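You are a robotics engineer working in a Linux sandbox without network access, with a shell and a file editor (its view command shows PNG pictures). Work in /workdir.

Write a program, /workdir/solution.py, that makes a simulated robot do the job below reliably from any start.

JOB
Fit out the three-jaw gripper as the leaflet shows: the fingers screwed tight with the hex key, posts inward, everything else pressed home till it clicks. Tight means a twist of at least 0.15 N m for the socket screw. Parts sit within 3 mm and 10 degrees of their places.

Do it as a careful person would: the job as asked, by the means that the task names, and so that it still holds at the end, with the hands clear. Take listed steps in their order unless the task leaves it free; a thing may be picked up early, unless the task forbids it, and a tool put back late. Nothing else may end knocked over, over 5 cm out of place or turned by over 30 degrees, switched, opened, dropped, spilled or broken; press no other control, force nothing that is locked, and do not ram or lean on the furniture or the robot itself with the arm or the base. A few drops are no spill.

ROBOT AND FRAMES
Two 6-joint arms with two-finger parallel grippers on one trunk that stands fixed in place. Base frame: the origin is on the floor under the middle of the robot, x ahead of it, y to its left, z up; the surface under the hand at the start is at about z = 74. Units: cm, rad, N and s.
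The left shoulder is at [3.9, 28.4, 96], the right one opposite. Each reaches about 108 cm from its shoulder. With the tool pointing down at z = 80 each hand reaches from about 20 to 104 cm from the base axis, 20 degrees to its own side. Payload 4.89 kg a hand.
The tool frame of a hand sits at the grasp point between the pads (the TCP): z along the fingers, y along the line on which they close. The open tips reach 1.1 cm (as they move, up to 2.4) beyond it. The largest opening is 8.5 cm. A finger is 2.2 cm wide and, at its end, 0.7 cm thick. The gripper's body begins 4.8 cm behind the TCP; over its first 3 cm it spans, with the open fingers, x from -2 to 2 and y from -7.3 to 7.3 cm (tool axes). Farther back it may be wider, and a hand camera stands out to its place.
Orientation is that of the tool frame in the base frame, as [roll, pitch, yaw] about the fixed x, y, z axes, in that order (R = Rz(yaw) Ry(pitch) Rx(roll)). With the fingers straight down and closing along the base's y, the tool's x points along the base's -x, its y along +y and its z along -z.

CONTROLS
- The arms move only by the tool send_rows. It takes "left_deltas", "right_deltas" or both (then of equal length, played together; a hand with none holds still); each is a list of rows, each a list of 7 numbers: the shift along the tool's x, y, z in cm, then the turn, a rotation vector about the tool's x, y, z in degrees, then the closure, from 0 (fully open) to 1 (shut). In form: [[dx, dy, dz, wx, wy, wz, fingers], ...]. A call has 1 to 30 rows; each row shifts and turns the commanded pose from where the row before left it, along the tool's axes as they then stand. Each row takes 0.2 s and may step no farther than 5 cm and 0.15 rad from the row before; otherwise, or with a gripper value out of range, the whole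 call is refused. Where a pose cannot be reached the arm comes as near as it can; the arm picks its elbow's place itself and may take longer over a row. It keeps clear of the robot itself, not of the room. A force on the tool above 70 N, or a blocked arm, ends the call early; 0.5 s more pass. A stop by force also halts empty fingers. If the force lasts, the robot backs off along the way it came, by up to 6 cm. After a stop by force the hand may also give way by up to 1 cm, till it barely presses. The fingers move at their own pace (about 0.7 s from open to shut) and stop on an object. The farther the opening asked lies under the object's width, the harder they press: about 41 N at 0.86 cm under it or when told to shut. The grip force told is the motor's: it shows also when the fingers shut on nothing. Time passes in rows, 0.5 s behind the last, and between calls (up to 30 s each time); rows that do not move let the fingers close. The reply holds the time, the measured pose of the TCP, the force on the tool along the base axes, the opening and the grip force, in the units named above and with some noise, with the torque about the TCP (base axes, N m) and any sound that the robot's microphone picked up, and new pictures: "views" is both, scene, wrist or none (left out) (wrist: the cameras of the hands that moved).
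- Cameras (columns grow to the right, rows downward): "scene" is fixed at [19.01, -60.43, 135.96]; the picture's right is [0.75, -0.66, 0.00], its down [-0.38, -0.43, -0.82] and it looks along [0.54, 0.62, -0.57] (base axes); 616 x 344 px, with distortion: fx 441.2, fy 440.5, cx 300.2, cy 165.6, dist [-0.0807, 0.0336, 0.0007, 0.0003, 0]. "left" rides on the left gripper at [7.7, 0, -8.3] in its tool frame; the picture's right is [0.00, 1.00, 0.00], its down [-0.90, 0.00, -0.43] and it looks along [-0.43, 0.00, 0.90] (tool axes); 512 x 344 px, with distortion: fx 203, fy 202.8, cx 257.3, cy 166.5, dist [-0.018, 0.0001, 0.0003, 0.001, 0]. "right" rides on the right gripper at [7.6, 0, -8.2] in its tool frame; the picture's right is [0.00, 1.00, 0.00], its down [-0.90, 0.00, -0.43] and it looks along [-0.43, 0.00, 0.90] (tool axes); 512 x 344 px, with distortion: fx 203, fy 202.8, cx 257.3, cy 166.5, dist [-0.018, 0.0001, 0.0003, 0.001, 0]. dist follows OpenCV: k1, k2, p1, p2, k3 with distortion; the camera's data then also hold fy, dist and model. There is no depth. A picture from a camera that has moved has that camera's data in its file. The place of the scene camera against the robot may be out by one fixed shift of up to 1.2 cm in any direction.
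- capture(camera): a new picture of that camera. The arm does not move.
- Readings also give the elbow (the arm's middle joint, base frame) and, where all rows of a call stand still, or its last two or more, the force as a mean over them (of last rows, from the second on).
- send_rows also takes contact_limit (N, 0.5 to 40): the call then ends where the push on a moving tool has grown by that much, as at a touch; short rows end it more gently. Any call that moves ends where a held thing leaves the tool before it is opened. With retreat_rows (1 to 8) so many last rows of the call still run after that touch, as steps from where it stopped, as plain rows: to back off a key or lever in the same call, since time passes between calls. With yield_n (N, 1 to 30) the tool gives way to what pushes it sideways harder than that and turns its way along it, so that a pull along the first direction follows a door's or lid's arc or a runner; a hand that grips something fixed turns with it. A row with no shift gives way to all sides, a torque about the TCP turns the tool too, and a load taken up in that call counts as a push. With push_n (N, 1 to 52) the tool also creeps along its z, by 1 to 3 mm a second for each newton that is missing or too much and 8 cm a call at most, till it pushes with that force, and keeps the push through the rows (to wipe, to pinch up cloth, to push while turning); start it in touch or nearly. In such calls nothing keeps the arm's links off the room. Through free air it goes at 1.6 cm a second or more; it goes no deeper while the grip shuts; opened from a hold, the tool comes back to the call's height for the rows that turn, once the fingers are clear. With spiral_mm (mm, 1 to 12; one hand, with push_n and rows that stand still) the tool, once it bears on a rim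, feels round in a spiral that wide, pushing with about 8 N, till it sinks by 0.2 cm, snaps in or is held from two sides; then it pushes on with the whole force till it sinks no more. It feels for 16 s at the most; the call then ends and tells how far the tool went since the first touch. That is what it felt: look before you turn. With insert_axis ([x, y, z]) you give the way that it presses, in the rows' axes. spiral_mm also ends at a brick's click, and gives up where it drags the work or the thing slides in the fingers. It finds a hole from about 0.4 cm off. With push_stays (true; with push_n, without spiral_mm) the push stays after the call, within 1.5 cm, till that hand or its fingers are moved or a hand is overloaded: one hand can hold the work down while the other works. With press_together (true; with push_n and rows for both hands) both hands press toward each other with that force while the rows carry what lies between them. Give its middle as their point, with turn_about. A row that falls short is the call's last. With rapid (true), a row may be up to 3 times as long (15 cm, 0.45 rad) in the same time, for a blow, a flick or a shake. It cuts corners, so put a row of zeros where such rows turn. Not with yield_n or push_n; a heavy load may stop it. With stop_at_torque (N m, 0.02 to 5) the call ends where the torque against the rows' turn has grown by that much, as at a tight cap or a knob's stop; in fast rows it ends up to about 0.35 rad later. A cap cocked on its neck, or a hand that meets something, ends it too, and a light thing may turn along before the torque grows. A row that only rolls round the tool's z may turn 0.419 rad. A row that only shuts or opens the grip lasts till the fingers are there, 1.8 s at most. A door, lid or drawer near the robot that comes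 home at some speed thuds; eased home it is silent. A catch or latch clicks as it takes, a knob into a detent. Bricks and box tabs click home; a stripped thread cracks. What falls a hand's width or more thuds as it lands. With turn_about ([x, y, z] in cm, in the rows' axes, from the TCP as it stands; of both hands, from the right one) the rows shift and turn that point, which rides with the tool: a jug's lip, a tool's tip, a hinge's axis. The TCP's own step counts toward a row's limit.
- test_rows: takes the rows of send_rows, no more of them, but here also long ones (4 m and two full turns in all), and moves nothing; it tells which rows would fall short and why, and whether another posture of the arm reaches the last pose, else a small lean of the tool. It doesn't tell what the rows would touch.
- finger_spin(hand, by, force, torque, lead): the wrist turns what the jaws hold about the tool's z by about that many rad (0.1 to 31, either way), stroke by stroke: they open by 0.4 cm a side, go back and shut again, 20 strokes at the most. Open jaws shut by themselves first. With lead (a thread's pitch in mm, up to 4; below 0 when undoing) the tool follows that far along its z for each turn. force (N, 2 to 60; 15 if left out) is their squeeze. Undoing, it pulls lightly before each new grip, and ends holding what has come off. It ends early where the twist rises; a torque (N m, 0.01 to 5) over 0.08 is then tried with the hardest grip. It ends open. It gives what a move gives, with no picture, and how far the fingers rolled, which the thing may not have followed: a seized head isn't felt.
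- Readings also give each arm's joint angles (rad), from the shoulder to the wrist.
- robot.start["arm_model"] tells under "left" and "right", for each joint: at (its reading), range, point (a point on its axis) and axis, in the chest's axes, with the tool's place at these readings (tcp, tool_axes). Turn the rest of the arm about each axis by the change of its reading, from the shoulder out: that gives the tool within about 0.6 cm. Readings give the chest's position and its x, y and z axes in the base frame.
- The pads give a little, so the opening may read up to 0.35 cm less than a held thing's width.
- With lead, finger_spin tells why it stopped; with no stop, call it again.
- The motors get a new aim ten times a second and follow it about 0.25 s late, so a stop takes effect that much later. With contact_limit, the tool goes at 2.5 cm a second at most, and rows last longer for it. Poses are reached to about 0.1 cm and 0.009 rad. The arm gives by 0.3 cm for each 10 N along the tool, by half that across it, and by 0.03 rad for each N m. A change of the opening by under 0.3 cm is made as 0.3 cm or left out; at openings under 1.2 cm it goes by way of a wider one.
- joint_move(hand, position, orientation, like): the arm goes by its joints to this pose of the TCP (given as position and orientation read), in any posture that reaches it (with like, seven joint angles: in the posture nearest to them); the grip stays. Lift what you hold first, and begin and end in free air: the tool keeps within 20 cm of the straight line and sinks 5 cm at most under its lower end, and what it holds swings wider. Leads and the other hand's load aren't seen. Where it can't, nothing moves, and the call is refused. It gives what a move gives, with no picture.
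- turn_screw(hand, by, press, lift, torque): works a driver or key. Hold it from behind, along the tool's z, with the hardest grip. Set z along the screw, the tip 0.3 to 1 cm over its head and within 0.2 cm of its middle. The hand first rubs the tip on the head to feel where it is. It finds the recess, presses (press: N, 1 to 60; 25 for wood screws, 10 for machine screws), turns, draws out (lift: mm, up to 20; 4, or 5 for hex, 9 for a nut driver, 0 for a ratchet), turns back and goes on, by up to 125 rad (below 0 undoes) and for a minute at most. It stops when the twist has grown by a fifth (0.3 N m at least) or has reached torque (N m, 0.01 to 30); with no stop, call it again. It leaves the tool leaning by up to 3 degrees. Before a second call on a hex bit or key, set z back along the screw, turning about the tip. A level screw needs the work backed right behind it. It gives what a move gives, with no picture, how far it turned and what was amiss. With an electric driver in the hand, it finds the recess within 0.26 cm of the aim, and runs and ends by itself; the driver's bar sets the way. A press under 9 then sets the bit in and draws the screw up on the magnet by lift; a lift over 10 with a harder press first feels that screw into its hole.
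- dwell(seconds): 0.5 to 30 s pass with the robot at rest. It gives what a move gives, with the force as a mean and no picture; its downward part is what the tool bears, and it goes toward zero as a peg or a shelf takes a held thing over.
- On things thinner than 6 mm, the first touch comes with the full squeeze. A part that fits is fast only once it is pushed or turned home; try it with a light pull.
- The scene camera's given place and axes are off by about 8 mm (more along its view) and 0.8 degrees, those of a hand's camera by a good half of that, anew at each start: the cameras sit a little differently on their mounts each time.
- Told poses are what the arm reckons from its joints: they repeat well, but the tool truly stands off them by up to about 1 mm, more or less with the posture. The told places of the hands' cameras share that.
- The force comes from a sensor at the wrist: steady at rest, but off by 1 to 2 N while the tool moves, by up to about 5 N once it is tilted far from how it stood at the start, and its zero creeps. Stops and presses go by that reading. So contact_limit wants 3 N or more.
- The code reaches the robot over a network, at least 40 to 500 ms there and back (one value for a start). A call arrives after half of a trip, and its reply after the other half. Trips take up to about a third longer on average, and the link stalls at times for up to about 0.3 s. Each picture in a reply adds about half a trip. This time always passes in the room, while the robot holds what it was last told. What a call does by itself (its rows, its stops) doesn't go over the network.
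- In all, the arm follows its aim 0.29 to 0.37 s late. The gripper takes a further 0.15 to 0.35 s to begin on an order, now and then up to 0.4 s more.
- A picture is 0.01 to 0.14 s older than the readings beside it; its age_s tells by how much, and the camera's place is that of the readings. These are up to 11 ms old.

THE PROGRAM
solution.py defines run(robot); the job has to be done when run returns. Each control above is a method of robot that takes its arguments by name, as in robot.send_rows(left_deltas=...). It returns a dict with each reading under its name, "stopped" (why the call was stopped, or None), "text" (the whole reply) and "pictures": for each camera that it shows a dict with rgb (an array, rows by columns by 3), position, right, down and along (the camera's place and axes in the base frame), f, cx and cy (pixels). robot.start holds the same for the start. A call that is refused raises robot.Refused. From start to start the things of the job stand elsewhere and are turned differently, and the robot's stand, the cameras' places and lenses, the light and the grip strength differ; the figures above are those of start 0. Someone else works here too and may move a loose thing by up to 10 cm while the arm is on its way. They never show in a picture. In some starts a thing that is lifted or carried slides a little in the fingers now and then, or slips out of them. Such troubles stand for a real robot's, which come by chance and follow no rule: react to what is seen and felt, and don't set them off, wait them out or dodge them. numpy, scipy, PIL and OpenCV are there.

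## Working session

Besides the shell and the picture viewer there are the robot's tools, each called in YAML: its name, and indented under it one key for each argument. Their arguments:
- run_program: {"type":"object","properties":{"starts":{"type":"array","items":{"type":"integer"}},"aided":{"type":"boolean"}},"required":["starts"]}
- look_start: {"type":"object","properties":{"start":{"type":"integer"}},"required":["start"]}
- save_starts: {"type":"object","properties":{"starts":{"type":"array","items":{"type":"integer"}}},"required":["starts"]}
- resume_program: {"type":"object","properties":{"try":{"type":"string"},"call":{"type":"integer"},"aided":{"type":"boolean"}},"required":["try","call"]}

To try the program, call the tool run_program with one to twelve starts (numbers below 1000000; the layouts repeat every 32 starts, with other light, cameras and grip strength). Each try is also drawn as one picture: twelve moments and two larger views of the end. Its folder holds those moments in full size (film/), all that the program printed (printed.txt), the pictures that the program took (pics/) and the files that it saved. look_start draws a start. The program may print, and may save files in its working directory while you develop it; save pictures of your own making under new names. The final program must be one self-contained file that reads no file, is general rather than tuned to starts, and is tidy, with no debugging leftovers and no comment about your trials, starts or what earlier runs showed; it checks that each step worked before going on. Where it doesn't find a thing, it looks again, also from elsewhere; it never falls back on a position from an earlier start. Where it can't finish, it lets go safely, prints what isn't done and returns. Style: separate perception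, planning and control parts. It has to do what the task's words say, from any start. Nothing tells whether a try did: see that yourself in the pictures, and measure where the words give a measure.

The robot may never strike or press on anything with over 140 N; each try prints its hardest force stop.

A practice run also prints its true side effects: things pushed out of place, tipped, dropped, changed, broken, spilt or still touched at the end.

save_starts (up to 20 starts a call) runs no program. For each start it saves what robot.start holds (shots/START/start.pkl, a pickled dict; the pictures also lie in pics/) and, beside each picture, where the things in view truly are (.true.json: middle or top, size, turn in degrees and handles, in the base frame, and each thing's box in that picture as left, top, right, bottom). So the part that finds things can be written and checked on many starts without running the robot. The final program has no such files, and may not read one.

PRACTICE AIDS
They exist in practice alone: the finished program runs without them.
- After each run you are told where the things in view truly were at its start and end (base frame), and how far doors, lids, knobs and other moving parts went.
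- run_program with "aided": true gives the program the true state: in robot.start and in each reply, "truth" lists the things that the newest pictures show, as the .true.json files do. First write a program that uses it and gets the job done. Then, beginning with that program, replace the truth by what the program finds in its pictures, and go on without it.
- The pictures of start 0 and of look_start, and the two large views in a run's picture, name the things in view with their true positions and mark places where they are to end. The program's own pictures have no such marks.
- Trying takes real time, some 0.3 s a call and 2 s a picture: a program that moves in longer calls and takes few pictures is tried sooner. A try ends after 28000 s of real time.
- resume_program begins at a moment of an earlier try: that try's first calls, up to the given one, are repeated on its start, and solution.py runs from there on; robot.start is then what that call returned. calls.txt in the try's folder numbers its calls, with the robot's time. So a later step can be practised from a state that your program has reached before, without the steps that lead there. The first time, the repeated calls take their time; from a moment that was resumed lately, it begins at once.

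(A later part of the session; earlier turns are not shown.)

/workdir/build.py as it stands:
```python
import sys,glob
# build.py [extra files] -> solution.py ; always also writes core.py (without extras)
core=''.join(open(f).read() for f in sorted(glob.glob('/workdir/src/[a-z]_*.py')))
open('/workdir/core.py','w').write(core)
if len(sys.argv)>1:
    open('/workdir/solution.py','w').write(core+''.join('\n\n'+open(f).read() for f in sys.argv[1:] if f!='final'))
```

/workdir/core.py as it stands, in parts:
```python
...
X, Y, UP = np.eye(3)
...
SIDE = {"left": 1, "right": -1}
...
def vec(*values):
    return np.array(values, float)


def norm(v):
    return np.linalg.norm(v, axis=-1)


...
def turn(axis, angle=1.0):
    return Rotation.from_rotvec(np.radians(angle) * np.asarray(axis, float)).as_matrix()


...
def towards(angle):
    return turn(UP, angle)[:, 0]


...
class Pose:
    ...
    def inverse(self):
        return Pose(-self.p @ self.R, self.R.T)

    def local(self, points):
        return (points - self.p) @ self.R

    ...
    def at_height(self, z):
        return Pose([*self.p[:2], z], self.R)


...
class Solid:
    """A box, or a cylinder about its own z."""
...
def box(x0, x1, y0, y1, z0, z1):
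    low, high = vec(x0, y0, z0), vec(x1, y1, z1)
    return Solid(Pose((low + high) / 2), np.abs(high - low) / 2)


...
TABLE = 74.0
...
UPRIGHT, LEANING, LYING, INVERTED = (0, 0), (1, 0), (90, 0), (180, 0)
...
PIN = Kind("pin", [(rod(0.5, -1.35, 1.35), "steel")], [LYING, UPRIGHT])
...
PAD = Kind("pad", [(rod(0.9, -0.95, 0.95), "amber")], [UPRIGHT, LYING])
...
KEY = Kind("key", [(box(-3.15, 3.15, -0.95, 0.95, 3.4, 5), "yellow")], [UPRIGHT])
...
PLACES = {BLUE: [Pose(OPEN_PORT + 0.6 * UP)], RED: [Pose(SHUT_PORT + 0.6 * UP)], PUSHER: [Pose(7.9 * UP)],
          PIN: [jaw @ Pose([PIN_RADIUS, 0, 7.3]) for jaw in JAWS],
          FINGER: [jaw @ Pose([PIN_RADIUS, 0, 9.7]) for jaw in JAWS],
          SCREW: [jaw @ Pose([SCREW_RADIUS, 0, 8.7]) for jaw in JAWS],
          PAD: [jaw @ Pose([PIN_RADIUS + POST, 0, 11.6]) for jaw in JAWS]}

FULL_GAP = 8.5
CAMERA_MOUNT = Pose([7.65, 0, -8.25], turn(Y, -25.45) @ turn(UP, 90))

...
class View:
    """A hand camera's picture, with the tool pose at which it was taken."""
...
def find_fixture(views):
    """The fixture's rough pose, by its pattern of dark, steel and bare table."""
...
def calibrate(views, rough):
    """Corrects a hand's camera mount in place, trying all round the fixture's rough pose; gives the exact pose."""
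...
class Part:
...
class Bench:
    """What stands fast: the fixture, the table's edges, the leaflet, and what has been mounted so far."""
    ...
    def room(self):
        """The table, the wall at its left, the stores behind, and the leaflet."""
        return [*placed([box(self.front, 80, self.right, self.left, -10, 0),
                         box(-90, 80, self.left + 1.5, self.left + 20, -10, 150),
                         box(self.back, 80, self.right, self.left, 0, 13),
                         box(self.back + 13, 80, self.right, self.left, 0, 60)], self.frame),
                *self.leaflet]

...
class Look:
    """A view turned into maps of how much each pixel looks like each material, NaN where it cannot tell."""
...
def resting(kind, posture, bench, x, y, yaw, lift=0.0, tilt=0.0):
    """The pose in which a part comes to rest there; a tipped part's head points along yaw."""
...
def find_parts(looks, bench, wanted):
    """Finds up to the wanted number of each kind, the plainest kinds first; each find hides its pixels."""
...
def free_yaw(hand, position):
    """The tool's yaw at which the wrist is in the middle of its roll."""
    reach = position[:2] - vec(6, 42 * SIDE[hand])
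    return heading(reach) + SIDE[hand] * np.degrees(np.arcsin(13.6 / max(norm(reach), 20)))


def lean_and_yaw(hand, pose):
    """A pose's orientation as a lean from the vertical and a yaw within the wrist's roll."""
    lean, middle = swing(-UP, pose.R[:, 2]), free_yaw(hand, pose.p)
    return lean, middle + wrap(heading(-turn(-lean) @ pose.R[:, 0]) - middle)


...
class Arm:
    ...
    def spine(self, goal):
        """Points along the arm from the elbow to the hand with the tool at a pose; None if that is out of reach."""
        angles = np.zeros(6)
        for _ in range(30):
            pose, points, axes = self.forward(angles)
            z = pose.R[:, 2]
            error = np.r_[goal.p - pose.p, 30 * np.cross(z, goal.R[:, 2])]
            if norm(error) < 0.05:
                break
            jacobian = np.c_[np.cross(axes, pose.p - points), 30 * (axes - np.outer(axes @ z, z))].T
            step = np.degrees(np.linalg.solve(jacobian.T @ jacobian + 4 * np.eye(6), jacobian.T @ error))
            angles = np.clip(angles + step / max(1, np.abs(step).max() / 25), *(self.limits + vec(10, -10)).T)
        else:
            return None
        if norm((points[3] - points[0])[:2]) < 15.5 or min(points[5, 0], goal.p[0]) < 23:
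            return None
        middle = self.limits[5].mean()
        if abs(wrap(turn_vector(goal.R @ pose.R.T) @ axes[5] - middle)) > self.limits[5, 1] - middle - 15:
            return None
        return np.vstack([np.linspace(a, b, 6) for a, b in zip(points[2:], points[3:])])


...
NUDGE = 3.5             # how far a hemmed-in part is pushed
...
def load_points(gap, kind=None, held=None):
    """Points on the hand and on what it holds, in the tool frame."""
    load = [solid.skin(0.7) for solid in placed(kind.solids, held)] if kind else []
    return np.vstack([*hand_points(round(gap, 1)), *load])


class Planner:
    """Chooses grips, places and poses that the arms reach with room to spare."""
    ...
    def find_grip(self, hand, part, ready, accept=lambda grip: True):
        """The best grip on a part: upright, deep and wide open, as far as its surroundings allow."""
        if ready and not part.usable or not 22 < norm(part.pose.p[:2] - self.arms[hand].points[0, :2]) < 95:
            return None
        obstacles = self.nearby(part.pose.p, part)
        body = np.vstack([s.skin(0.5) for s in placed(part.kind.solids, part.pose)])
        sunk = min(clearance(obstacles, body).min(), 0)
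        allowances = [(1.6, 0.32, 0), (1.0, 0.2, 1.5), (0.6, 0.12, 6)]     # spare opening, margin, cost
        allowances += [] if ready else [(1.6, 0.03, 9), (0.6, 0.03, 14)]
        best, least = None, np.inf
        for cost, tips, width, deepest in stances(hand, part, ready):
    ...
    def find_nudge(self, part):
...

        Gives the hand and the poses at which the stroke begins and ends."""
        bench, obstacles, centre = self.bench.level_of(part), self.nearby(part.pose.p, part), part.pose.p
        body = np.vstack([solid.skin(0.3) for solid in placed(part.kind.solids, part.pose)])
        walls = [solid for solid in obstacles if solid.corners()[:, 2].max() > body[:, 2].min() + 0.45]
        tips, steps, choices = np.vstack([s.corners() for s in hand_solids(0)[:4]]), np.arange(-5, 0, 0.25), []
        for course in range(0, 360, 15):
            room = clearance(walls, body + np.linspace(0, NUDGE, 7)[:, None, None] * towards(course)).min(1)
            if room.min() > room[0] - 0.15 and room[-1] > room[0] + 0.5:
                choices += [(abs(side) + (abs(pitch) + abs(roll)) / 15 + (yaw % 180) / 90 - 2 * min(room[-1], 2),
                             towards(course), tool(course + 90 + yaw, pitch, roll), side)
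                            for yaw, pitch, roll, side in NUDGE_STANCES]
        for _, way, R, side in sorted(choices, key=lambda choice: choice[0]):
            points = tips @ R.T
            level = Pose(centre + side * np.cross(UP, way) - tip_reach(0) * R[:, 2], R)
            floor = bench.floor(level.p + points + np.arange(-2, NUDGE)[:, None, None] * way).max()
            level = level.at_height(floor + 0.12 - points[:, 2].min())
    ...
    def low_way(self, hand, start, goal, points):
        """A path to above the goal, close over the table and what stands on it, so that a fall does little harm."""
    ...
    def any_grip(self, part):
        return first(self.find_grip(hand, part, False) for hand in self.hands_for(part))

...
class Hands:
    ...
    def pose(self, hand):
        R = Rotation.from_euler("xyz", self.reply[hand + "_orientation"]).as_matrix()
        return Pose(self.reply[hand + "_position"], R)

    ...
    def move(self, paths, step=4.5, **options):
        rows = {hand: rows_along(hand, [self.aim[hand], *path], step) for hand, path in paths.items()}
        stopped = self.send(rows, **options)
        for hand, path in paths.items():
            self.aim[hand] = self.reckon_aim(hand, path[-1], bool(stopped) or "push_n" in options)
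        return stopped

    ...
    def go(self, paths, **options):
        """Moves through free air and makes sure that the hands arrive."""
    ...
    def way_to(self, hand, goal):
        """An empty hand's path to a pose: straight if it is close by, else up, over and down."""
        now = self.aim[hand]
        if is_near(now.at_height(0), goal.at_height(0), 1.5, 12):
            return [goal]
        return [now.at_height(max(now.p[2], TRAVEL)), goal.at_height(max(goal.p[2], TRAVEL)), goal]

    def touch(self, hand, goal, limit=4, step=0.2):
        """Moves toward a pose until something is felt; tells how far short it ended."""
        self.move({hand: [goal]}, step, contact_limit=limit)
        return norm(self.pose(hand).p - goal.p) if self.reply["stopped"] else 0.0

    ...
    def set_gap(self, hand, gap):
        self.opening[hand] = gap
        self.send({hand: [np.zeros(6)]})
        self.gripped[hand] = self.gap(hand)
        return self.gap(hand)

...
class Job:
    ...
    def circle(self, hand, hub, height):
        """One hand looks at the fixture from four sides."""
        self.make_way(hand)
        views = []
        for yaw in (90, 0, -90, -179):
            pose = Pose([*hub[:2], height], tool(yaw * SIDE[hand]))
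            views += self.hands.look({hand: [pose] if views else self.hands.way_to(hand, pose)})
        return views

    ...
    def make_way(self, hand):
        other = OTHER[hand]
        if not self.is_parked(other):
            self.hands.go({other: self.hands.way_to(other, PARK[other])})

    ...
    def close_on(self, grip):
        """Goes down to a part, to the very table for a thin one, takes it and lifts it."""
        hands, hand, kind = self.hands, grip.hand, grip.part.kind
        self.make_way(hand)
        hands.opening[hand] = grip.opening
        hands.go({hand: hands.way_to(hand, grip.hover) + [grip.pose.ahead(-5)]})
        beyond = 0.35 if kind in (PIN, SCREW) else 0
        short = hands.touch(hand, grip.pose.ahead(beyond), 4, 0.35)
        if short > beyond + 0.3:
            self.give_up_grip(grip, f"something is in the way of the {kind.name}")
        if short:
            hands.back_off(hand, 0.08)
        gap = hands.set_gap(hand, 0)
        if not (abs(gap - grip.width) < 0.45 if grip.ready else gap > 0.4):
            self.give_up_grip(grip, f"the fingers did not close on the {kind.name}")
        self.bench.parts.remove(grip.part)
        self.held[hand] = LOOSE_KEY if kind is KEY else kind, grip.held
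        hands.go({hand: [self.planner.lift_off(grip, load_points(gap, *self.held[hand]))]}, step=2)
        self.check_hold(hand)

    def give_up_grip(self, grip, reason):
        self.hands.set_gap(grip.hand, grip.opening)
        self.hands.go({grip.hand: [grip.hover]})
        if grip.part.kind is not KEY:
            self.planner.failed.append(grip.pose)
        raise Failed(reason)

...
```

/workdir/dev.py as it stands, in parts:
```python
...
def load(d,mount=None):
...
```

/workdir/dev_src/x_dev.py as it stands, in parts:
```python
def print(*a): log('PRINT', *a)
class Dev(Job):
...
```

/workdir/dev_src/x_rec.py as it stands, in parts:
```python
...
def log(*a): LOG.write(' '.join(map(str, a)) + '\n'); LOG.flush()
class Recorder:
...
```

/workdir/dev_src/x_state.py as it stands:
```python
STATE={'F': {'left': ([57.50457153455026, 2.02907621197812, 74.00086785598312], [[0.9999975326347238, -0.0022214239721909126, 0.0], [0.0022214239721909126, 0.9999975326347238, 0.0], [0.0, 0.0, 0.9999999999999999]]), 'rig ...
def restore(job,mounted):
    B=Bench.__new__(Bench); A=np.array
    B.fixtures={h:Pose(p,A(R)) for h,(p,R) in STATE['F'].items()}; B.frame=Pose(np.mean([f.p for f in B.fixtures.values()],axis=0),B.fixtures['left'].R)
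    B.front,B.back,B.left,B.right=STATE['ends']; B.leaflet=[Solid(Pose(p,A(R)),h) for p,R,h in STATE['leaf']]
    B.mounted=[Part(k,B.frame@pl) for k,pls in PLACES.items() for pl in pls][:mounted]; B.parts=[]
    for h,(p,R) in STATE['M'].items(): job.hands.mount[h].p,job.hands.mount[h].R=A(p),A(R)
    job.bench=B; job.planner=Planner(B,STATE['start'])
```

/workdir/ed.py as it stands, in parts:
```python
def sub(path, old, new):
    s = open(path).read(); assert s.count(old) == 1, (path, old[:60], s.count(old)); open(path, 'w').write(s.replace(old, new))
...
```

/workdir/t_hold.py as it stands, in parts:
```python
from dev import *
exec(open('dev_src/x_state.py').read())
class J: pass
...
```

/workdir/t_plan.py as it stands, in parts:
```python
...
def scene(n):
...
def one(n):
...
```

```bash
cd /workdir; export OMP_NUM_THREADS=1 OPENBLAS_NUM_THREADS=1; cat ed.py; python3 - <<'E'
from ed import *
sub(A,'''FULL_GAP = 8.5
''','''PEDESTAL = box(0, 18, -55, 55, 70, 80)      # the top of the robot's own stand, in the base frame
FULL_GAP = 8.5
''')
sub(S,'''"""The table, the wall at its left, the stores behind, and the leaflet."""''','''"""The table, the wall at its left, the stores behind, the leaflet, and the robot's stand."""''')
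sub(S,'''                *self.leaflet]''','''                *self.leaflet, PEDESTAL]''')
sub(P,'from the elbow to the hand with the tool at a pose; None if that is out of reach','from the shoulder to the hand with the tool at a pose; None if it is out of reach')
sub(P,''' < 15.5 or min(points[5, 0], goal.p[0]) < 23:''',''' < 15.5:''')
sub(P,'zip(points[2:], points[3:])','zip(points, points[1:])')
sub(P,'not 22 < norm(part','not 14 < norm(part')
sub(P,'''            if room.min() > room[0] - 0.15 and room[-1] > room[0] + 0.5:''','''            inside = bench.frame.local(centre + NUDGE * towards(course))[0] - bench.front
            if room.min() > room[0] - 0.15 and room[-1] > room[0] + 0.5 and inside > 4:''')
sub(J,'''        self.make_way(hand)
        hands.opening[hand] = grip.opening
        hands.go({hand: hands.way_to(hand, grip.hover)''','''        failed = [] if kind is KEY else self.planner.failed
        self.make_way(hand)
        failed.append(grip.pose)    # until the fingers have closed on the part
        hands.opening[hand] = grip.opening
        hands.go({hand: hands.way_to(hand, grip.hover)''')
sub(J,'''        self.bench.parts.remove(grip.part)
''','''        failed.pop()
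        self.bench.parts.remove(grip.part)
''')
sub(J,'''        if grip.part.kind is not KEY:
            self.planner.failed.append(grip.pose)
''','')
E
python3 build.py; cat t_feas.py | head -30; cat t_plan.py
```

```text
def sub(path, old, new):
    s = open(path).read(); assert s.count(old) == 1, (path, old[:60], s.count(old)); open(path, 'w').write(s.replace(old, new))
def between(path, a, b, new):
    s = open(path).read(); i = s.index(a); j = s.index(b, i); open(path, 'w').write(s[:i] + new + s[j:])
A,S,P,C,J = ('src/'+n+'.py' for n in ('a_base','b_see','c_plan','d_control','e_job'))
from dev import *
from multiprocessing import Pool
import core
def setup(d):
    V,B=loaded(d); r=records(d)[0][2]; T=truths([v for v in V if v.tag=='bearings'])
    k=[t for t in T if kind_of(t) is KEY][0]; B.key=Part(KEY,Pose(k['centre'])); B.parts=[]
    return B,Planner(B,r)
def one(a):
    d,seed=a; B,P=setup(d); rng=np.random.default_rng(seed); out=[]
    for it in range(int(sys.argv[1])):
        kind=[PIN,PIN,SCREW,SCREW,BLUE,PUSHER,PAD,FINGER][rng.integers(8)]; ks=list(PLACES)
        B.mounted=[Part(k,B.frame@pl) for k in ks[:ks.index(kind)] for pl in PLACES[k]]+[Part(kind,B.frame@pl) for pl in PLACES[kind][:rng.integers(len(PLACES[kind]))]]
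        posture=kind.postures[0] if kind not in (PAD,FINGER) else kind.postures[rng.integers(len(kind.postures))]
        while True:
            p=B.frame@vec(rng.uniform(-14,11),rng.uniform(-12,31),0); pose=resting(kind,posture,B,*p[:2],rng.uniform(0,360))
            part=Part(kind,pose,0.5,posture); body=np.vstack([s.skin(0.3) for s in part.solids])
            walls=[s for s in placed(FIXTURE,B.frame) if s.corners()[:,2].max()>body[:,2].min()+0.45]
            c=clearance(walls,body).min()
            if 0<c<0.35 and clearance(placed(FIXTURE,B.frame),body).min()>-0.05: break
        B.parts=[part]; t=time.time(); g=P.any_grip(part); t1=time.time(); n=P.find_nudge(part); t2=time.time()
        s=f"{kind.name[:6]:6s} {posture} {B.frame.local(pose.p).round(1)} head {heading(part.axis):.0f} tilt {tilt_of(part.axis):.0f} grip {'-' if g is None else str(g.held.p.round(1))+f' lean{tilt_of(-g.pose.R[:,2]):.0f} o{g.opening-g.width:.1f}'} {t1-t:.1f}s nudge {'-' if n is None else f'{heading(n[2].p-n[1].p):.0f} lean{tilt_of(-n[1].R[:,2]):.0f}'} {t2-t1:.1f}s"
        out.append((g is not None,n is not None,s))
    return out
if __name__=='__main__':
    cv2.setNumThreads(1)
    with Pool(2) as p: R=sum(p.map(one,[('runs/027_start44',1),('runs/027_start39',2)]),[])
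    for g,n,s in R:
        if not g: print(s)
    print(len(R),'grip',sum(g for g,n,s in R),'nudge',sum(n for g,n,s in R),'neither',sum(not g and not n for g,n,s in R))
    open('feas.txt','w').write('\n'.join(s for g,n,s in R))
from dev import *
from multiprocessing import Pool
ALL=pickle.load(open('allp.pkl','rb')); HUB=pickle.load(open('hubs.pkl','rb'))
LEAF=pickle.load(open('leaf.pkl','rb'))
DET=pickle.load(open('det.pkl','rb'))
def scene(n):
    B=Bench.__new__(Bench); h=HUB[n]; h=vec(47.5+5*round((h[0]-47.5)/5),2+5*round((h[1]-2)/5),74)
    B.frame=Pose(h); B.fixtures={k:B.frame for k in SIDE}; B.front,B.back,B.left,B.right=-26.5,25,59.5,-60.5; B.mounted=[]; B.parts=[]; B.disturbed=False; B.aloft=False
    slab = box(0, 33, -21.5, 21.5, -0.8, 0.3).placed(Pose(R=turn(Y, -55)))
    B.leaflet=placed([slab, box(-0.2, 20, -22, 22, 0, 0.6)], B.frame@Pose([15,0,0]))
    if n in LEAF: B.leaflet=[Solid(Pose(p,R),h) for p,R,h in LEAF[n]]
    for name,L in ALL.items():
        k=kind_of({'name':name})
        for t in L if k else []:
            if t[0]!=n: continue
            if k.lies:
                p=resting(k,LYING,B,t[1],t[2],t[4]+180)
                if abs(p.p[2]-t[3])>0.15 or abs(t[5]-90)>15: p=Pose(t[1:4],turn(UP,t[4]+180)@turn(Y,t[5]))
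            else: p=Pose(t[1:4],turn(UP,t[4]))
            B.parts.append(Part(k,p,0.5,k.postures[0]))
    if not B.loose(KEY):
        sol=[q for p in B.parts for q in p.solids]
        c=[B.frame@vec(x,y,1) for x in range(-18,6,2) for y in range(-38,-24,2)]
        c=max(c,key=lambda p:clearance(sol,p)); B.parts.append(Part(KEY,Pose(c+4.5*UP,turn(UP,n*40)),0.5))
    B.key=B.loose(KEY)[0]
    return B,Planner(B,pickle.load(open(f'shots/{n}/start.pkl','rb')))
def ways(P,hand,a,b,gap,kind,held):
    w=P.low_way(hand,a,b,load_points(gap,kind,held)); bad=sum(P.arms[hand].spine(q) is None for q in w)
    return [(q@held).p[2]-TABLE for q in w],bad
def one(n):
    B,P=scene(n); t0=time.time(); out=[]; H=[]; M=[]
    for p in list(B.parts):
        if clearance(TOWER,B.frame.local(p.pose.p))<5:
            if P.stays_in_reach(p): continue
            g=P.any_grip(p); d=f'{p.kind.name[:3]}@{B.frame.local(p.pose.p).round(1)[:2]}'
            B.parts.remove(p)
            if g is None: out.append('EARLY '+d+f' yaw{heading(p.axis):.0f} NO GRIP'); continue
            q=P.lay_down_pose(g.hand,p.kind,g.held,g.opening); l=q@g.held; B.parts.append(Part(p.kind,resting(p.kind,p.posture,B,*l.p[:2],heading(l.R[:,2*p.kind.lies])),.5,p.posture))
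            out.append('early '+d+f' lean{np.degrees(np.arccos(-g.pose.R[2,2])):.0f} w{g.width:.1f}+{g.opening-g.width:.1f}')
    for kind,places in PLACES.items():
        for place in places:
            c=[p for p in B.parts if p.kind is kind]
            if not c: out.append(kind.name+' missing'); B.mounted.append(Part(kind,B.frame@place)); continue
            p=c[0]; t1=time.time()
            g=next(filter(None,(P.ready_grip(h,p,place) for h in P.hands_for(p))),None)
            d=f'{kind.name[:3]}@{B.frame.local(p.pose.p).round().astype(int)[:2]}'
            if g is None:
                g=P.any_grip(p); B.parts.remove(p)
                if g is None: out.append(d+' NO GRIP')
                else:
                    q=P.lay_down_pose(g.hand,kind,g.held,g.opening)
                    out.append(d+f' reloc {g.hand[0]} lean{np.degrees(np.arccos(-g.pose.R[2,2])):.0f} w{g.width:.1f}+{g.opening-g.width:.1f}')
            else:
                B.parts.remove(p); hand,held=g.hand,g.held; at=P.lift_off(g,load_points(g.width,kind,held))
                if kind.lies:
                    try: a,b=P.meeting(hand,kind,held)
                    except Failed: out.append('NO MEETING'); continue
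                    h,bad=ways(P,hand,at,a,g.width,kind,held); H+=h; M.append(B.frame.local((a@held).p).round().astype(int).tolist())
                    if bad: out.append(d+f' BADWAY{bad}')
                    hand,held,at=OTHER[hand],held_by_head(kind),b
                home=P.mount_pose(hand,kind,held,place,g.width+1.2)
                if home is None: out.append(d+' NO MOUNT')
                else:
                    h,bad=ways(P,hand,at,home.shifted(2.3*UP),g.width,kind,held); H+=h
                    if bad: out.append(d+f' BADWAY2 {bad}')
            B.mounted.append(Part(kind,B.frame@place))
    return f"{n} {B.frame.p[:2].round()} {time.time()-t0:.0f}s h{np.percentile(H,[25,50,75,98]).round()} meet {M[0]} {M[-1]} "+' | '.join(out)
if __name__=='__main__':
    with Pool(2) as p:
        for o in p.imap(one,map(int,sys.argv[1:])): print(o)
```

save_starts:
  starts: [141]

```text
shots/141: start.pkl, pics/000_scene.true.json, pics/000_right.true.json, pics/000_left.true.json
```

```bash
cd /workdir; export OMP_NUM_THREADS=1 OPENBLAS_NUM_THREADS=1; time python3 t_plan.py $(seq 0 31) | cut -c1-230
```

```text
0 [72. -3.] 4s h[ 4.  5. 11. 15.] meet [-11, 14, 5] [-15, -8, 4] early pin@[-7.8  7.4] lean0 w2.7+1.6 | early pin@[-14.4   0.3] lean0 w1.0+3.1
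1 [62. -3.] 3s h[ 4.  7. 11. 15.] meet [-15, 8, 5] [-15, 8, 4] blu@[-4 11] reloc l lean0 w1.6+2.2 | scr@[ 9 25] reloc l lean0 w1.3+1.5
2 [48.  2.] 4s h[ 5.  7. 11. 15.] meet [-11, 11, 6] [-12, 5, 7] early pus@[-12.2   5.7] lean0 w3.4+1.6 | early pin@[ 9.4 -4.3] lean0 w1.0+3.1 | early scr@[4.2 9. ] lean0 w1.3+0.5
3 [58.  2.] 3s h[ 4.  6. 10. 14.] meet [-10, 11, 6] [-16, -1, 5] fin@[ -6 -12] reloc r lean36 w2.0+1.6
4 [52. -3.] 4s h[ 4.  6. 10. 14.] meet [-11, 14, 5] [-15, 8, 4] early pin@[7.1 6.4] lean0 w1.0+2.2 | pin@[-21  32] reloc l lean12 w1.0+1.6
5 [62.  7.] 3s h[ 4.  7. 10. 14.] meet [-14, -10, 5] [-10, -16, 5] scr@[15 24] reloc l lean1 w2.9+1.7
6 [52.  2.] 7s h[ 4.  7. 10. 15.] meet [-10, -7, 7] [-15, -7, 4] early scr@[-0.1  7.9] lean12 w2.9+1.7 | early scr@[-8.4 -6.5] lean1 w2.9+1.2
7 [48.  2.] 3s h[ 4.  8. 10. 14.] meet [-10, 11, 6] [-10, -15, 7] early pin@[-2.3  8.5] lean14 w1.0+1.7
8 [58. -3.] 4s h[ 4.  6. 10. 15.] meet [-10, 14, 5] [-15, 8, 4] early pin@[ 4.2 -9. ] lean8 w1.0+1.7 | pin@[15 29] reloc l lean0 w2.7+1.6 | pad@[-10 -22] reloc r lean0 w1.8+1.6
9 [48. -3.] 4s h[ 5.  8. 12. 15.] meet [-11, -10, 6] [-12, 14, 6] early scr@[-8.9 -6.8] lean0 w1.3+1.5 | red@[ 8 19] reloc l lean0 w3.6+1.6
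10 [52.  2.] 4s h[ 4.  5. 10. 15.] meet [-10, 11, 6] [-15, 7, 4] early scr@[3.5 8.7] lean16 w1.3+1.4
11 [48. -3.] 3s h[ 4.  7. 10. 14.] meet [-13, 10, 6] [-12, 8, 8] scr@[13 -2] reloc r lean0 w1.3+2.0
12 [62. -3.] 7s h[ 4.  6. 11. 14.] meet [-11, 14, 5] [-15, -8, 4] early red@[-1.5 10.2] lean0 w3.6+1.6 | early scr@[ 6.7 -3.1] lean14 w1.3+1.9 | scr@[10 -5] reloc r lean0 w1.3+1.5
13 [48. -3.] 4s h[ 4.  7. 11. 15.] meet [-11, 14, 5] [-10, 16, 6] early red@[-1.6 10.5] lean0 w3.6+1.6 | early scr@[-13.7   6.7] lean0 w1.3+2.0 | pin@[ 9 25] reloc l lean0 w1.0+1.6
14 [58. -3.] 6s h[ 4.  7. 10. 15.] meet [-11, 14, 5] [-15, -8, 4] scr@[11  2] reloc r lean12 w1.3+2.1 | pad@[ 19 -25] reloc r lean24 w1.8+1.6
15 [52.  2.] 7s h[ 4.  6. 11. 14.] meet [-15, 7, 5] [-14, -13, 4] early scr@[2.4 7.4] lean15 w2.9+1.8 | pin@[-21  30] reloc l lean12 w1.0+2.2
16 [52.  2.] 7s h[ 4.  5. 10. 15.] meet [-15, 7, 5] [-15, -9, 5] early scr@[ 7.7 -2.5] lean14 w1.3+1.2 | red@[-6 26] reloc l lean0 w1.6+2.2 | fin@[-20 -29] reloc r lean12 w2.0+1.6 | fin@[ -5 -17] reloc r lean36 w2.0+1.6
17 [68.  2.] 6s h[ 5.  8. 11. 14.] meet [-14, -13, 5] [-15, -7, 4] early pus@[9.  2.5] lean0 w2.4+1.0 | early red@[-3.9 10.3] lean0 w3.6+1.6 | scr@[ -6 -13] reloc r lean1 w2.9+1.7
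18 [78. 12.] 4s h[ 4.  7. 10. 14.] meet [-15, -11, 5] [-15, -13, 4] pus@[ 9 -1] reloc l lean0 w2.4+1.6 | pin@[ 8 12] reloc l lean0 w1.0+1.6 | fin@[  7 -30] reloc r lean0 w2.0+1.6 | scr@[7 6] reloc l lean0 w0.8+1.6 | scr@[11  5] re
19 [52. -3.] 6s h[ 4.  6. 10. 15.] meet [-11, 14, 5] [-15, 8, 4] early red@[2.  8.8] lean12 w1.6+2.7 | pin@[-4 20] reloc l lean0 w1.0+2.8 | scr@[-6 12] reloc l lean1 w2.9+1.7
20 [52.  2.] 5s h[ 4.  6. 10. 15.] meet [-10, 11, 6] [-15, -7, 4] early pin@[ 1.3 -8.6] lean24 w1.0+2.9 | early scr@[ 9.4 -2.4] lean0 w1.3+1.1 | fin@[-15  -3] reloc r lean8 w2.0+1.7
21 [52.  2.] 6s h[ 4.  6. 11. 15.] meet [-15, 9, 5] [-15, -7, 4] early scr@[ 1.3 -8.2] lean24 w0.8+1.0 | blu@[-21  -3] reloc r lean0 w1.6+2.2
22 [48.  2.] 3s h[ 5.  8. 11. 15.] meet [-10, 11, 6] [-12, -9, 7] early pin@[ 9.6 -1.3] lean0 w1.0+1.6 | pin@[-16  27] reloc l lean12 w1.0+1.6
23 [58.  2.] 3s h[ 5.  7. 10. 15.] meet [-14, -13, 5] [-15, 7, 4] early pin@[-14.7   2.6] lean0 w2.7+1.6
24 [72. -3.] 3s h[ 4.  6. 10. 14.] meet [-14, 12, 5] [-15, 8, 5] pin@[-6 12] reloc l lean0 w1.0+2.5
25 [52. -3.] 4s h[ 5.  8. 11. 16.] meet [-11, 10, 6] [-14, 12, 4] early scr@[-0.7 10.4] lean0 w1.3+1.5 | scr@[17 26] reloc l lean1 w2.9+1.7 | pad@[-21 -26] reloc r lean12 w1.8+1.6
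26 [62. -3.] 4s h[ 4.  5. 10. 15.] meet [-10, 14, 5] [-15, 8, 4] early pin@[ 0.4 11. ] lean0 w2.7+1.6 | fin@[10  5] reloc l lean0 w5.2+1.6 | scr@[19 31] reloc l lean0 w1.3+2.1
27 [52. -3.] 5s h[ 4.  5. 10. 16.] meet [-11, 14, 5] [-15, 8, 4] early pin@[ 4.8 -8.6] lean8 w1.0+1.7 | early pin@[-14.7   6.1] lean0 w2.7+1.6 | early pad@[10.3  0.6] lean0 w1.8+1.6 | scr@[ 8 29] reloc l lean1 w2.9+1.7
28 [48. -3.] 4s h[ 4.  6. 10. 15.] meet [-11, 14, 5] [-10, 16, 6] early pus@[ 1.8 10.1] lean0 w2.4+2.9 | fin@[ -2 -14] reloc r lean8 w2.0+1.7 | scr@[10 -5] reloc r lean0 w1.3+1.5 | scr@[-23  19] BADWAY6
29 [48.  2.] 4s h[ 5.  9. 11. 15.] meet [-11, 11, 6] [-12, 9, 7] early scr@[2.3 7.5] lean14 w2.9+1.6 | red@[-6 28] reloc l lean0 w3.6+1.6 | fin@[-13 -32] reloc r lean0 w2.0+1.6
30 [52. -3.] 5s h[ 4.  8. 11. 15.] meet [-10, 14, 5] [-15, 8, 4] early pin@[8.7 0.1] lean24 w1.0+1.0 | pin@[11  8] reloc l lean0 w1.0+1.6 | fin@[-20 -32] reloc r lean12 w2.0+1.6
31 [52. -3.] 2s h[ 4.  6. 10. 15.] meet [-10, -10, 6] [-15, 8, 4] scr@[ 5 11] reloc l lean0 w1.3+1.5
real	1m11.990s
user	2m18.441s
sys	0m2.758s
```

```bash
cd /workdir; export OMP_NUM_THREADS=1 OPENBLAS_NUM_THREADS=1; cat > t_edge.py <<'E'
from t_plan import *
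def edge(a):
    n,x=a; B,P=scene(n); B.parts=[B.key]; rng=np.random.default_rng(n+int(x*10)); line=''; G=[]
    for y in range(-50,51,7):
        s=''
        for kind in (PAD,PIN):
            p=vec(B.frame.p[0]+B.front+x,y,0)
            part=Part(kind,resting(kind,LYING,B,*p[:2],rng.uniform(0,360)),.5,LYING); B.parts=[B.key,part]
            t=time.time(); g=P.any_grip(part); s+='-' if g is None else g.hand[0]
            if g: G.append((g.hand,g.pose.p,g.pose.R,g.opening))
        line+=f' {y}:{s}'
    return f'{n} x={p[0]} '+line,G
if __name__=='__main__':
    GG=[]
    with Pool(2) as p:
        for o,G in p.imap(edge,[(13,0.5),(13,2),(13,4),(13,7),(4,0.5),(4,3)]): print(o); GG+=G
    pickle.dump(GG,open('edge.pkl','wb'))
E
time python3 t_edge.py
```

```text
13 x=21.5  -50:rr -43:-- -36:rr -29:rr -22:rr -15:rr -8:rr -1:rr 6:ll 13:ll 20:ll 27:ll 34:ll 41:ll 48:ll
13 x=23.0  -50:rr -43:-r -36:r- -29:rr -22:rr -15:rr -8:rr -1:rr 6:ll 13:ll 20:ll 27:ll 34:ll 41:ll 48:ll
13 x=25.0  -50:rr -43:-- -36:rr -29:rr -22:rr -15:rr -8:rr -1:rr 6:ll 13:ll 20:ll 27:ll 34:ll 41:ll 48:ll
13 x=28.0  -50:rr -43:-- -36:rr -29:rr -22:rr -15:rr -8:rr -1:rr 6:ll 13:ll 20:ll 27:ll 34:ll 41:ll 48:ll
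4 x=26.5  -50:rr -43:rr -36:rr -29:rr -22:rr -15:rr -8:rr -1:rr 6:ll 13:ll 20:ll 27:ll 34:ll 41:ll 48:ll
4 x=29.0  -50:rr -43:rr -36:rr -29:rr -22:rr -15:rr -8:rr -1:rr 6:ll 13:ll 20:ll 27:ll 34:ll 41:ll 48:ll
real	3m4.780s
user	5m54.943s
sys	0m0.106s
```

```bash
cd /workdir; export OMP_NUM_THREADS=1 OPENBLAS_NUM_THREADS=1; cat > t_x.py <<'E'
import t_plan
from t_plan import *
def ways(P,hand,a,b,gap,kind,held):
    w=P.low_way(hand,a,b,load_points(gap,kind,held)); bad=[q for q in w if P.arms[hand].spine(q) is None]
    if bad:
        for q in w: le,ya=lean_and_yaw(hand,q); print(hand,q.p.round(1),le.round(),round(ya),round(free_yaw(hand,q.p)),P.arms[hand].spine(q) is None)
    return [(q@held).p[2]-TABLE for q in w],len(bad)
t_plan.ways=ways
print(one(28))
E
python3 t_x.py; python3 - <<'E'
import pickle
s=pickle.load(open('/workdir/shots/141/start.pkl','rb'))
print({k:v for k,v in s.items() if k not in('pictures','text','arm_model')})
print({k:v for k,v in s['pictures']['left'].items() if k!='rgb'})
E
cat dev.py
```

```text
left [23.5 16.2 79.5] [ 0. -0.  0.] -8 -30 False
left [23.5 16.2 79.5] [ 0. -0.  0.] -8 -30 False
left [24.4 16.1 79.4] [-3. -0.  0.] -13 -29 False
left [25.3 16.  79.4] [-5. -0.  0.] -19 -29 False
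left [26.2 15.9 79.4] [-8. -0.  0.] -24 -28 False
left [27.1 15.9 79.4] [-10.  -0.   0.] -30 -27 True
left [28.  15.8 79.4] [-13.  -0.   0.] -35 -27 True
left [28.9 15.7 79.5] [-15.  -0.   0.] -41 -26 True
left [29.8 15.6 79.5] [-18.  -0.   0.] -46 -25 True
left [30.7 15.6 79.5] [-20.  -0.   0.] -52 -25 True
left [31.6 15.5 79.5] [-23.  -0.   0.] -57 -24 True
left [32.5 15.4 79.5] [-25.  -0.   0.] -63 -24 False
left [33.4 15.4 79.6] [-28.  -0.   0.] -68 -23 False
left [34.3 15.3 79.6] [-31.  -0.   0.] -74 -23 False
left [35.2 15.2 79.6] [-33.  -0.   0.] -79 -22 False
left [36.1 15.1 79.6] [-36.  -0.   0.] -85 -22 False
left [37.  15.1 80.9] [-38.  -0.   0.] -90 -22 False
28 [48. -3.] 5s h[ 4.  6. 10. 15.] meet [-11, 14, 5] [-10, 16, 6] early pus@[ 1.8 10.1] lean0 w2.4+2.9 | fin@[ -2 -14] reloc r lean8 w2.0+1.7 | scr@[10 -5] reloc r lean0 w1.3+1.5 | scr@[-23  19] BADWAY6
{'stopped': None, 'clock': 0.0, 'left_position': [51.08, 23.31, 106.01], 'left_orientation': [3.14, 0.0, -3.141], 'left_wrist_force': [0.0, 0.0, 0.0], 'left_torque': [0.0, 0.0, 0.0], 'left_finger_gap': 8.53, 'left_gripper_force': 0.1, 'left_joint angles': [0.117, -0.033, 0.0, 1.815, 1.784, 1.573, 0.117], 'left_elbow': [4.6, 41.5, 138.49], 'right_position': [63.29, -21.63, 101.24], 'right_orientation': [3.141, 0.0, 3.141], 'right_wrist_force': [0.0, 0.0, 0.0], 'right_torque': [0.0, 0.0, 0.0], 'right_finger_gap': 8.53, 'right_gripper_force': 0.1, 'right_joint angles': [0.119, 0.281, 0.0, 1.583, 1.866, 1.571, 0.119], 'right_elbow': [17.61, -39.89, 136.79], 'chest position': [0.01, 0.01, 96.01], 'chest axes': [[1.0, 0.0, 0.0], [0.0, 1.0, 0.0], [0.0, 0.0, 1.0]]}
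{'position': array([ 43.41,  23.3 , 114.26]), 'right': array([0.0013, 1.    , 0.002 ]), 'down': array([ 0.9025, -0.0021,  0.4308]), 'along': array([ 0.4309,  0.0013, -0.9025]), 'f': 203.0, 'cx': 257.3, 'cy': 166.5, 'fy': 202.8, 'dist': array([-0.018 ,  0.0001,  0.0003,  0.001 ,  0.    ]), 'model': 'radial', 'age_s': 0.023}
from core import *
import pickle,glob,os,time,sys
def records(d):
    f=open(d+'/data.pkl','rb'); o=[]
    while True:
        try: o.append(pickle.load(f))
        except EOFError: return o
def load(d,mount=None):
    mount=mount or {h:Pose(CAMERA_MOUNT.p,CAMERA_MOUNT.R) for h in SIDE}; V=[]
    for i,(tag,n,r) in enumerate(records(d)):
        for h in SIDE:
            if h in r['pictures'] and h+'_position' in r:
                P=Pose(r[h+'_position'],Rotation.from_euler('xyz',r[h+'_orientation']).as_matrix())
                v=View(r['pictures'][h],h,P,mount[h],float(np.clip(r[h+'_finger_gap'],0,8.5))); v.tag=tag; v.i=i; v.n=n; v.truth=r.get('truth'); v.told=r['pictures'][h]['position']
                o=OTHER[h]; v.other=Pose(r[o+'_position'],Rotation.from_euler('xyz',r[o+'_orientation']).as_matrix()); v.ogap=r[o+'_finger_gap']; V.append(v)
    return V,mount
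def calibrated(d,again=False):
    V,mount=load(d); c=d+'/cal.pkl'
    if again or not os.path.exists(c):
        fx,sc=find_fixture([v for v in V if v.i==0]); F={}; OK={}
        for h in SIDE:
            F[h],OK[h]=calibrate([v for v in V if v.hand==h and (v.tag=='calib' or v.tag=='survey' and v.i in (3,4))],fx)
        pickle.dump(({h:(F[h].p,F[h].R,mount[h].p,mount[h].R,OK[h]) for h in SIDE}),open(c,'wb'))
    C=pickle.load(open(c,'rb'))
    for h in SIDE: mount[h].p,mount[h].R=C[h][2:4]
    return V,{h:Pose(*C[h][:2]) for h in SIDE},mount,{h:C[h][4] for h in SIDE}
def truths(V):
    T=[]
    for v in V:
        for t in v.truth or []:
            if not any(u['name']==t['name'] and norm(vec(*u['centre'])-t['centre'])<0.5 for u in T): T.append(t)
    return T
DIRS=sorted(glob.glob('runs/01[56]_*'),key=lambda d:int(d.split('start')[1]))
def tile(ims,cols,out):
    H=max(i.shape[0] for i in ims);W=max(i.shape[1] for i in ims)
    ims=[cv2.copyMakeBorder(i,0,H-i.shape[0],0,W-i.shape[1],0) for i in ims]
    while len(ims)%cols: ims.append(np.zeros_like(ims[0]))
    cv2.imwrite(out,np.vstack([np.hstack(ims[i:i+cols]) for i in range(0,len(ims),cols)])[...,::-1])
def patch(v,P,r=30,s=3,text='',lines=(),img=None,gain=1):
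    u=v.project(vec(*P)); im=np.clip((v.rgb if img is None else img)*gain,0,255).astype('u1')
    M=np.array([[-s,0,s*(u[0]+r)],[0,-s,s*(u[1]+r)]]); o=cv2.warpAffine(im,M,(int(2*r*s),int(2*r*s)),flags=cv2.INTER_CUBIC)
    for sol,col in lines:
        for so in sol:
            q=v.project(so.corners())@M[:,:2].T+M[:,2]
            cv2.polylines(o,[cv2.convexHull(np.round(q*16).astype('i4'))],True,col,1,cv2.LINE_AA,4)
    cv2.putText(o,text,(2,11),0,0.4,(0,255,255),1); return o
def loaded(d):
    V,mount=load(d); C=pickle.load(open(d+'/cal.pkl','rb'))
    for h in SIDE: mount[h].p,mount[h].R=C[h][2:4]
    F={h:Pose(*C[h][:2]) for h in SIDE}
    return V,Bench(F,[v for v in V if 1<=v.i<=4])
NAME={'key':KEY,'blue':BLUE,'red':RED,'pusher':PUSHER,'pad':PAD,'finger':FINGER,'pin':PIN,'screw':SCREW}
def kind_of(t):
    w=t['name'].split(); return NAME.get(w[-1]) or (NAME.get(w[0]) if w[-1]=='coupling' else None)
```

```bash
cd /workdir; export OMP_NUM_THREADS=1 OPENBLAS_NUM_THREADS=1; cat > mkstate2.py <<'E'
# mkstate2.py rundir start -> dev_src/x_state.py, from the pictures of an unaided try
from dev import *
import json
d,n=sys.argv[1:3]; st=pickle.load(open(f'shots/{n}/start.pkl','rb'))
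cam=lambda p:Pose(p['position'],np.array([p['right'],p['down'],p['along']]).T)
told={h:Pose(st[h+'_position'],Rotation.from_euler('xyz',st[h+'_orientation']).as_matrix()).inverse()@cam(st['pictures'][h]) for h in SIDE}
mount={h:Pose(CAMERA_MOUNT.p,CAMERA_MOUNT.R) for h in SIDE}
def view(f,gap=8.5):
    h=f[:-4].split('_')[-1]; j=json.load(open(f[:-4]+'.json')); j['rgb']=cv2.imread(f)[...,::-1]
    return View(j,h,cam(j)@told[h].inverse(),mount[h],gap)
fs=[f for f in sorted(glob.glob(d+'/pics/*.png')) if 'scene' not in f][2:18]; V=[view(f) for f in fs]; ov=V[:8]
rough=find_fixture(ov[4:]); F={h:calibrate([v for v in V[8:]+ov[4:] if v.hand==h],rough) for h in SIDE}
B=Bench(F,ov); ser=lambda s:(s.pose.p.tolist(),s.pose.R.tolist(),s.half.tolist())
key=find_parts([Look(v,B) for v in V],B,{KEY:1})[0]
S=dict(F={h:(F[h].p.tolist(),F[h].R.tolist()) for h in SIDE},M={h:(mount[h].p.tolist(),mount[h].R.tolist()) for h in SIDE},ends=[float(x) for x in (B.front,B.back,B.left,B.right)],leaf=[ser(s) for s in B.leaflet],
       start={k:st[k] for k in ('arm_model','chest position','chest axes')},key=(key.pose.p.tolist(),key.pose.R.tolist()))
open('dev_src/x_state.py','w').write('STATE='+repr(S)+'''
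def restore(job,mounted):
    B=Bench.__new__(Bench); A=np.array
    B.fixtures={h:Pose(p,A(R)) for h,(p,R) in STATE['F'].items()}; B.frame=Pose(np.mean([f.p for f in B.fixtures.values()],axis=0),B.fixtures['left'].R)
    B.front,B.back,B.left,B.right=STATE['ends']; B.leaflet=[Solid(Pose(p,A(R)),h) for p,R,h in STATE['leaf']]
    B.mounted=[Part(k,B.frame@pl) for k,pls in PLACES.items() for pl in pls][:mounted]; B.disturbed=True; B.aloft=False
    B.key=Part(KEY,Pose(STATE['key'][0],A(STATE['key'][1])),0.5); B.parts=[B.key]
    for h,(p,R) in STATE['M'].items(): job.hands.mount[h].p,job.hands.mount[h].R=A(p),A(R)
    job.bench=B; job.planner=Planner(B,STATE['start'])
''')
print({h:F[h].p.round(2) for h in SIDE},key.pose.p,S['ends'])
E
python3 mkstate2.py runs/031_start141 141
cat > dev_src/x_res.py <<'E'
def run(robot):
    robot = Recorder(robot); job = Dev(robot); H = job.hands; restore(job, 17)
    def pads(tag):
        r = robot.capture(camera='right'); log(tag, [(t['name'], t['centre'], t['tilt'], t['yaw']) for t in r.get('truth') if 'pad' in t['name']])
    try:
        log(robot.start['text'][:900]); pads('A')
        hand = 'right'; H.opening[hand] = 3.4; P = H.aim[hand]
        H.touch(hand, P.at_height(76.85), 4, 0.35); pads('B')
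        H.set_gap(hand, 0); pads('C')
        H.set_gap(hand, 3.4); pads('D')
    except Exception: log(traceback.format_exc())
E
python3 build.py dev_src/x_rec.py dev_src/x_dev.py dev_src/x_state.py dev_src/x_res.py
```

```text
{'left': array([47.6, -2.9, 74. ]), 'right': array([47.56, -3.03, 74.  ])} [ 36.94589928 -33.80058917  79.5       ] [-26.5, 23.0, 60.5, -60.0]
```

resume_program:
  try: "031_start141"
  call: 726
  aided: true

```text
start 141: the program ran to its end; ended at 1972 s after 7 calls; force stops 0; side effects: none; picture: runs/034_start141/film.png
truly, at the start (base frame, cm): gripper finger middle [48.4, -19.5, 76.3], turned -69.0 degrees; gripper finger middle [29.5, -20.2, 76.3], turned -180.0 degrees; gripper finger middle [40.8, -16.6, 76.3], turned -121.0 degrees; brass pusher middle [51.3, 32.2, 75.2], turned 54.0 degrees; blue air coupling middle [39.2, 37.5, 74.8], turned 31.0 degrees; red air coupling middle [45.9, 7.5, 74.8], turned 2.0 degrees; dowel pin middle [27.9, -6.7, 74.5], turned 143.0 degrees; dowel pin middle [61.8, 28.7, 74.5], turned -172.0 degrees; dowel pin middle [56.5, 22.4, 74.5], turned -135.0 degrees; socket screw middle [29.1, -1.7, 74.5], turned 106.0 degrees; socket screw middle [33.8, 3.7, 74.5], turned 81.0 degrees; socket screw middle [54.9, -16.2, 74.5], turned 111.0 degrees; orange finger pad middle [33.7, -2.7, 74.9], turned 173.0 degrees; orange finger pad middle [50.1, -40.5, 74.9], turned -6.0 degrees; orange finger pad middle [31.7, -14.7, 74.9], turned 155.0 degrees; gripper leaflet middle [73.1, -4.1, 87.3], turned -81.0 degrees
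truly, at the end (base frame, cm): gripper finger middle [52.0, -3.0, 83.7], turned 1.0 degrees; gripper finger middle [45.2, -7.0, 83.7], turned -120.0 degrees; gripper finger middle [45.3, 0.9, 83.7], turned 120.0 degrees; brass pusher middle [47.5, -3.0, 81.9], turned -48.0 degrees; blue air coupling middle [39.6, -0.6, 78.6], turned 91.0 degrees; red air coupling middle [39.6, -5.4, 78.6], turned 134.0 degrees; dowel pin middle [45.2, -6.9, 81.4], turned -99.0 degrees; dowel pin middle [52.0, -3.0, 81.3], turned -38.0 degrees; socket screw middle [44.5, 2.3, 81.9], turned -136.0 degrees; socket screw middle [44.5, -8.3, 81.9], turned 103.0 degrees; socket screw middle [53.6, -3.0, 81.9], turned -105.0 degrees; orange finger pad middle [32.3, -16.0, 74.9], turned -35.0 degrees; orange finger pad middle [50.4, -3.0, 85.6], turned 6.0 degrees; orange finger pad middle [46.1, -0.5, 85.6], turned 160.0 degrees; key holder middle [36.9, -33.9, 76.2], turned -101.0 degrees; tee-handle hex key middle [36.8, -33.9, 79.5], turned -10.0 degrees
```

```bash
cd /workdir; ls runs | tail -3; cut -c1-330 runs/034_start141/log.txt; ls runs/034_start141/pics | tail -8; tail -n 12 runs/034_start141/calls.txt
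```

```text
032_start7
032_start9
034_start141
clock: 1965.1
left_position: [49.85, 35.08, 101.84]
left_orientation: [3.141, 0.002, -3.14]
left_wrist_force: [-0.6, -0.8, 0.0]
left_torque: [0.1, -0.1, 0.04]
left_finger_gap: 8.53
left_gripper_force: 0.0
left_joint angles: [-0.15, -0.119, 0.0, 2.005, 1.888, 1.571, -0.148]
left_elbow: [1.21, 40.59, 138.17]
right_position: [32.34, -15.93, 81.83]
right_orientation: [3.14, -0.004, -2.621]
right_wrist_force: [0.5, -1.2, 0.4]
right_torque: [0.23, 0.08, 0.03]
right_finger_gap: 3.4
right_gripper_force: 0.1
right_joint angles: [0.408, 0.059, 0.0, 2.484, 2.538, 1.569, -0.11]
right_elbow: [8.02, -40.39, 138.4]
right joints allow a turn about the tool's z of: [3.142, -2.793]
chest position: [0.02, 0.01, 96.01]
chest axes: [[1.0, 0.0, -0.0001], [0.0, 1.0, -0.0001], [0.0001, 0.0001, 1.0]]
#1 capture t=None {'camera': 'right'} PIC0 
      >> taken
A [('orange finger pad', [32.3, -16.0, 74.9], 0, -35.0), ('orange finger pad', [50.4, -3.0, 85.6], 0, 6.0), ('orange finger pad', [46.1, -0.5, 85.6], 0, 160.0)]
#2  t=1969.0 {'contact_limit': 4} | r[15] [32.35, -15.92, 76.85] lean[0.0, 0.1] yaw29.7 F[1.2, -0.2, 0.6] Tz0.03 g3.4/0.0 
#3 capture t=None {'camera': 'right'} PIC1 
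      >> taken
B [('orange finger pad', [32.3, -16.0, 74.9], 0, -35.0), ('orange finger pad', [50.4, -3.0, 85.6], 0, 6.0), ('orange finger pad', [46.1, -0.5, 85.6], 0, 160.0)]
#4  t=1970.5 {} | r[1] [32.35, -15.93, 76.84] lean[0.0, 0.1] yaw29.7 F[1.1, -0.4, 0.3] Tz0.04 g1.81/38.9 
#5 capture t=None {'camera': 'right'} PIC2 
      >> taken
C [('orange finger pad', [32.3, -16.0, 75.0], 0, -35.0), ('orange finger pad', [50.4, -3.0, 85.6], 0, 6.0), ('orange finger pad', [46.1, -0.5, 85.6], 0, 160.0)]
#6  t=1972.0 {} | r[1] [32.34, -15.93, 76.85] lean[0.0, 0.1] yaw29.7 F[0.9, -0.4, 0.5] Tz0.03 g3.36/0.1 
#7 capture t=None {'camera': 'right'} PIC3 
      >> taken
D [('orange finger pad', [32.3, -16.0, 74.9], 0, -35.0), ('orange finger pad', [50.4, -3.0, 85.6], 0, 6.0), ('orange finger pad', [46.1, -0.5, 85.6], 0, 160.0)]
790_right.json
790_right.png
792_right.json
792_right.png
794_right.json
794_right.png
796_right.json
796_right.png
722 1945.3 s send_rows
723 1947.5 s send_rows
724 1959.5 s send_rows
725 1963.7 s send_rows
726 1965.1 s send_rows
727 1965.2 s capture
728 1969.0 s send_rows
729 1969.1 s capture
730 1970.5 s send_rows
731 1970.6 s capture
732 1972.0 s send_rows
733 1972.1 s capture
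```

```bash
cd /workdir; cat > dev_src/x_res.py <<'E'
def run(robot):
    robot = Recorder(robot); job = Dev(robot); H = job.hands; restore(job, 17); rng = np.random.default_rng(1)
    def pads(tag):
        r = robot.capture(camera='right'); T = [(t['centre'], t['tilt'], t['yaw']) for t in r.get('truth') if 'pad' in t['name'] and t['centre'][2] < 80]; log(tag, T); return T
    try:
        hand = 'right'; H.opening[hand] = 3.4; P = H.aim[hand].at_height(76.85)
        H.touch(hand, P, 4, 0.35); c = P.p
        for i in range(50):
            g = H.set_gap(hand, 0); H.set_gap(hand, 3.4)
            if abs(g - 1.8) > 0.15 or i % 5 == 0:
                T = pads(f'G {i} {g}')
                if not T or T[0][1] > 5 or norm(vec(*T[0][0][:2]) - P.p[:2]) > 2: break
                c = vec(*T[0][0][:2], 76.85)
            H.move({hand: [Pose(c + rng.uniform(-0.12, 0.12, 3), turn(UP, rng.uniform(-20, 20)) @ P.R)]})
    except Exception: log(traceback.format_exc())
E
python3 build.py dev_src/x_rec.py dev_src/x_dev.py dev_src/x_state.py dev_src/x_res.py
```

```text
(no output)
```

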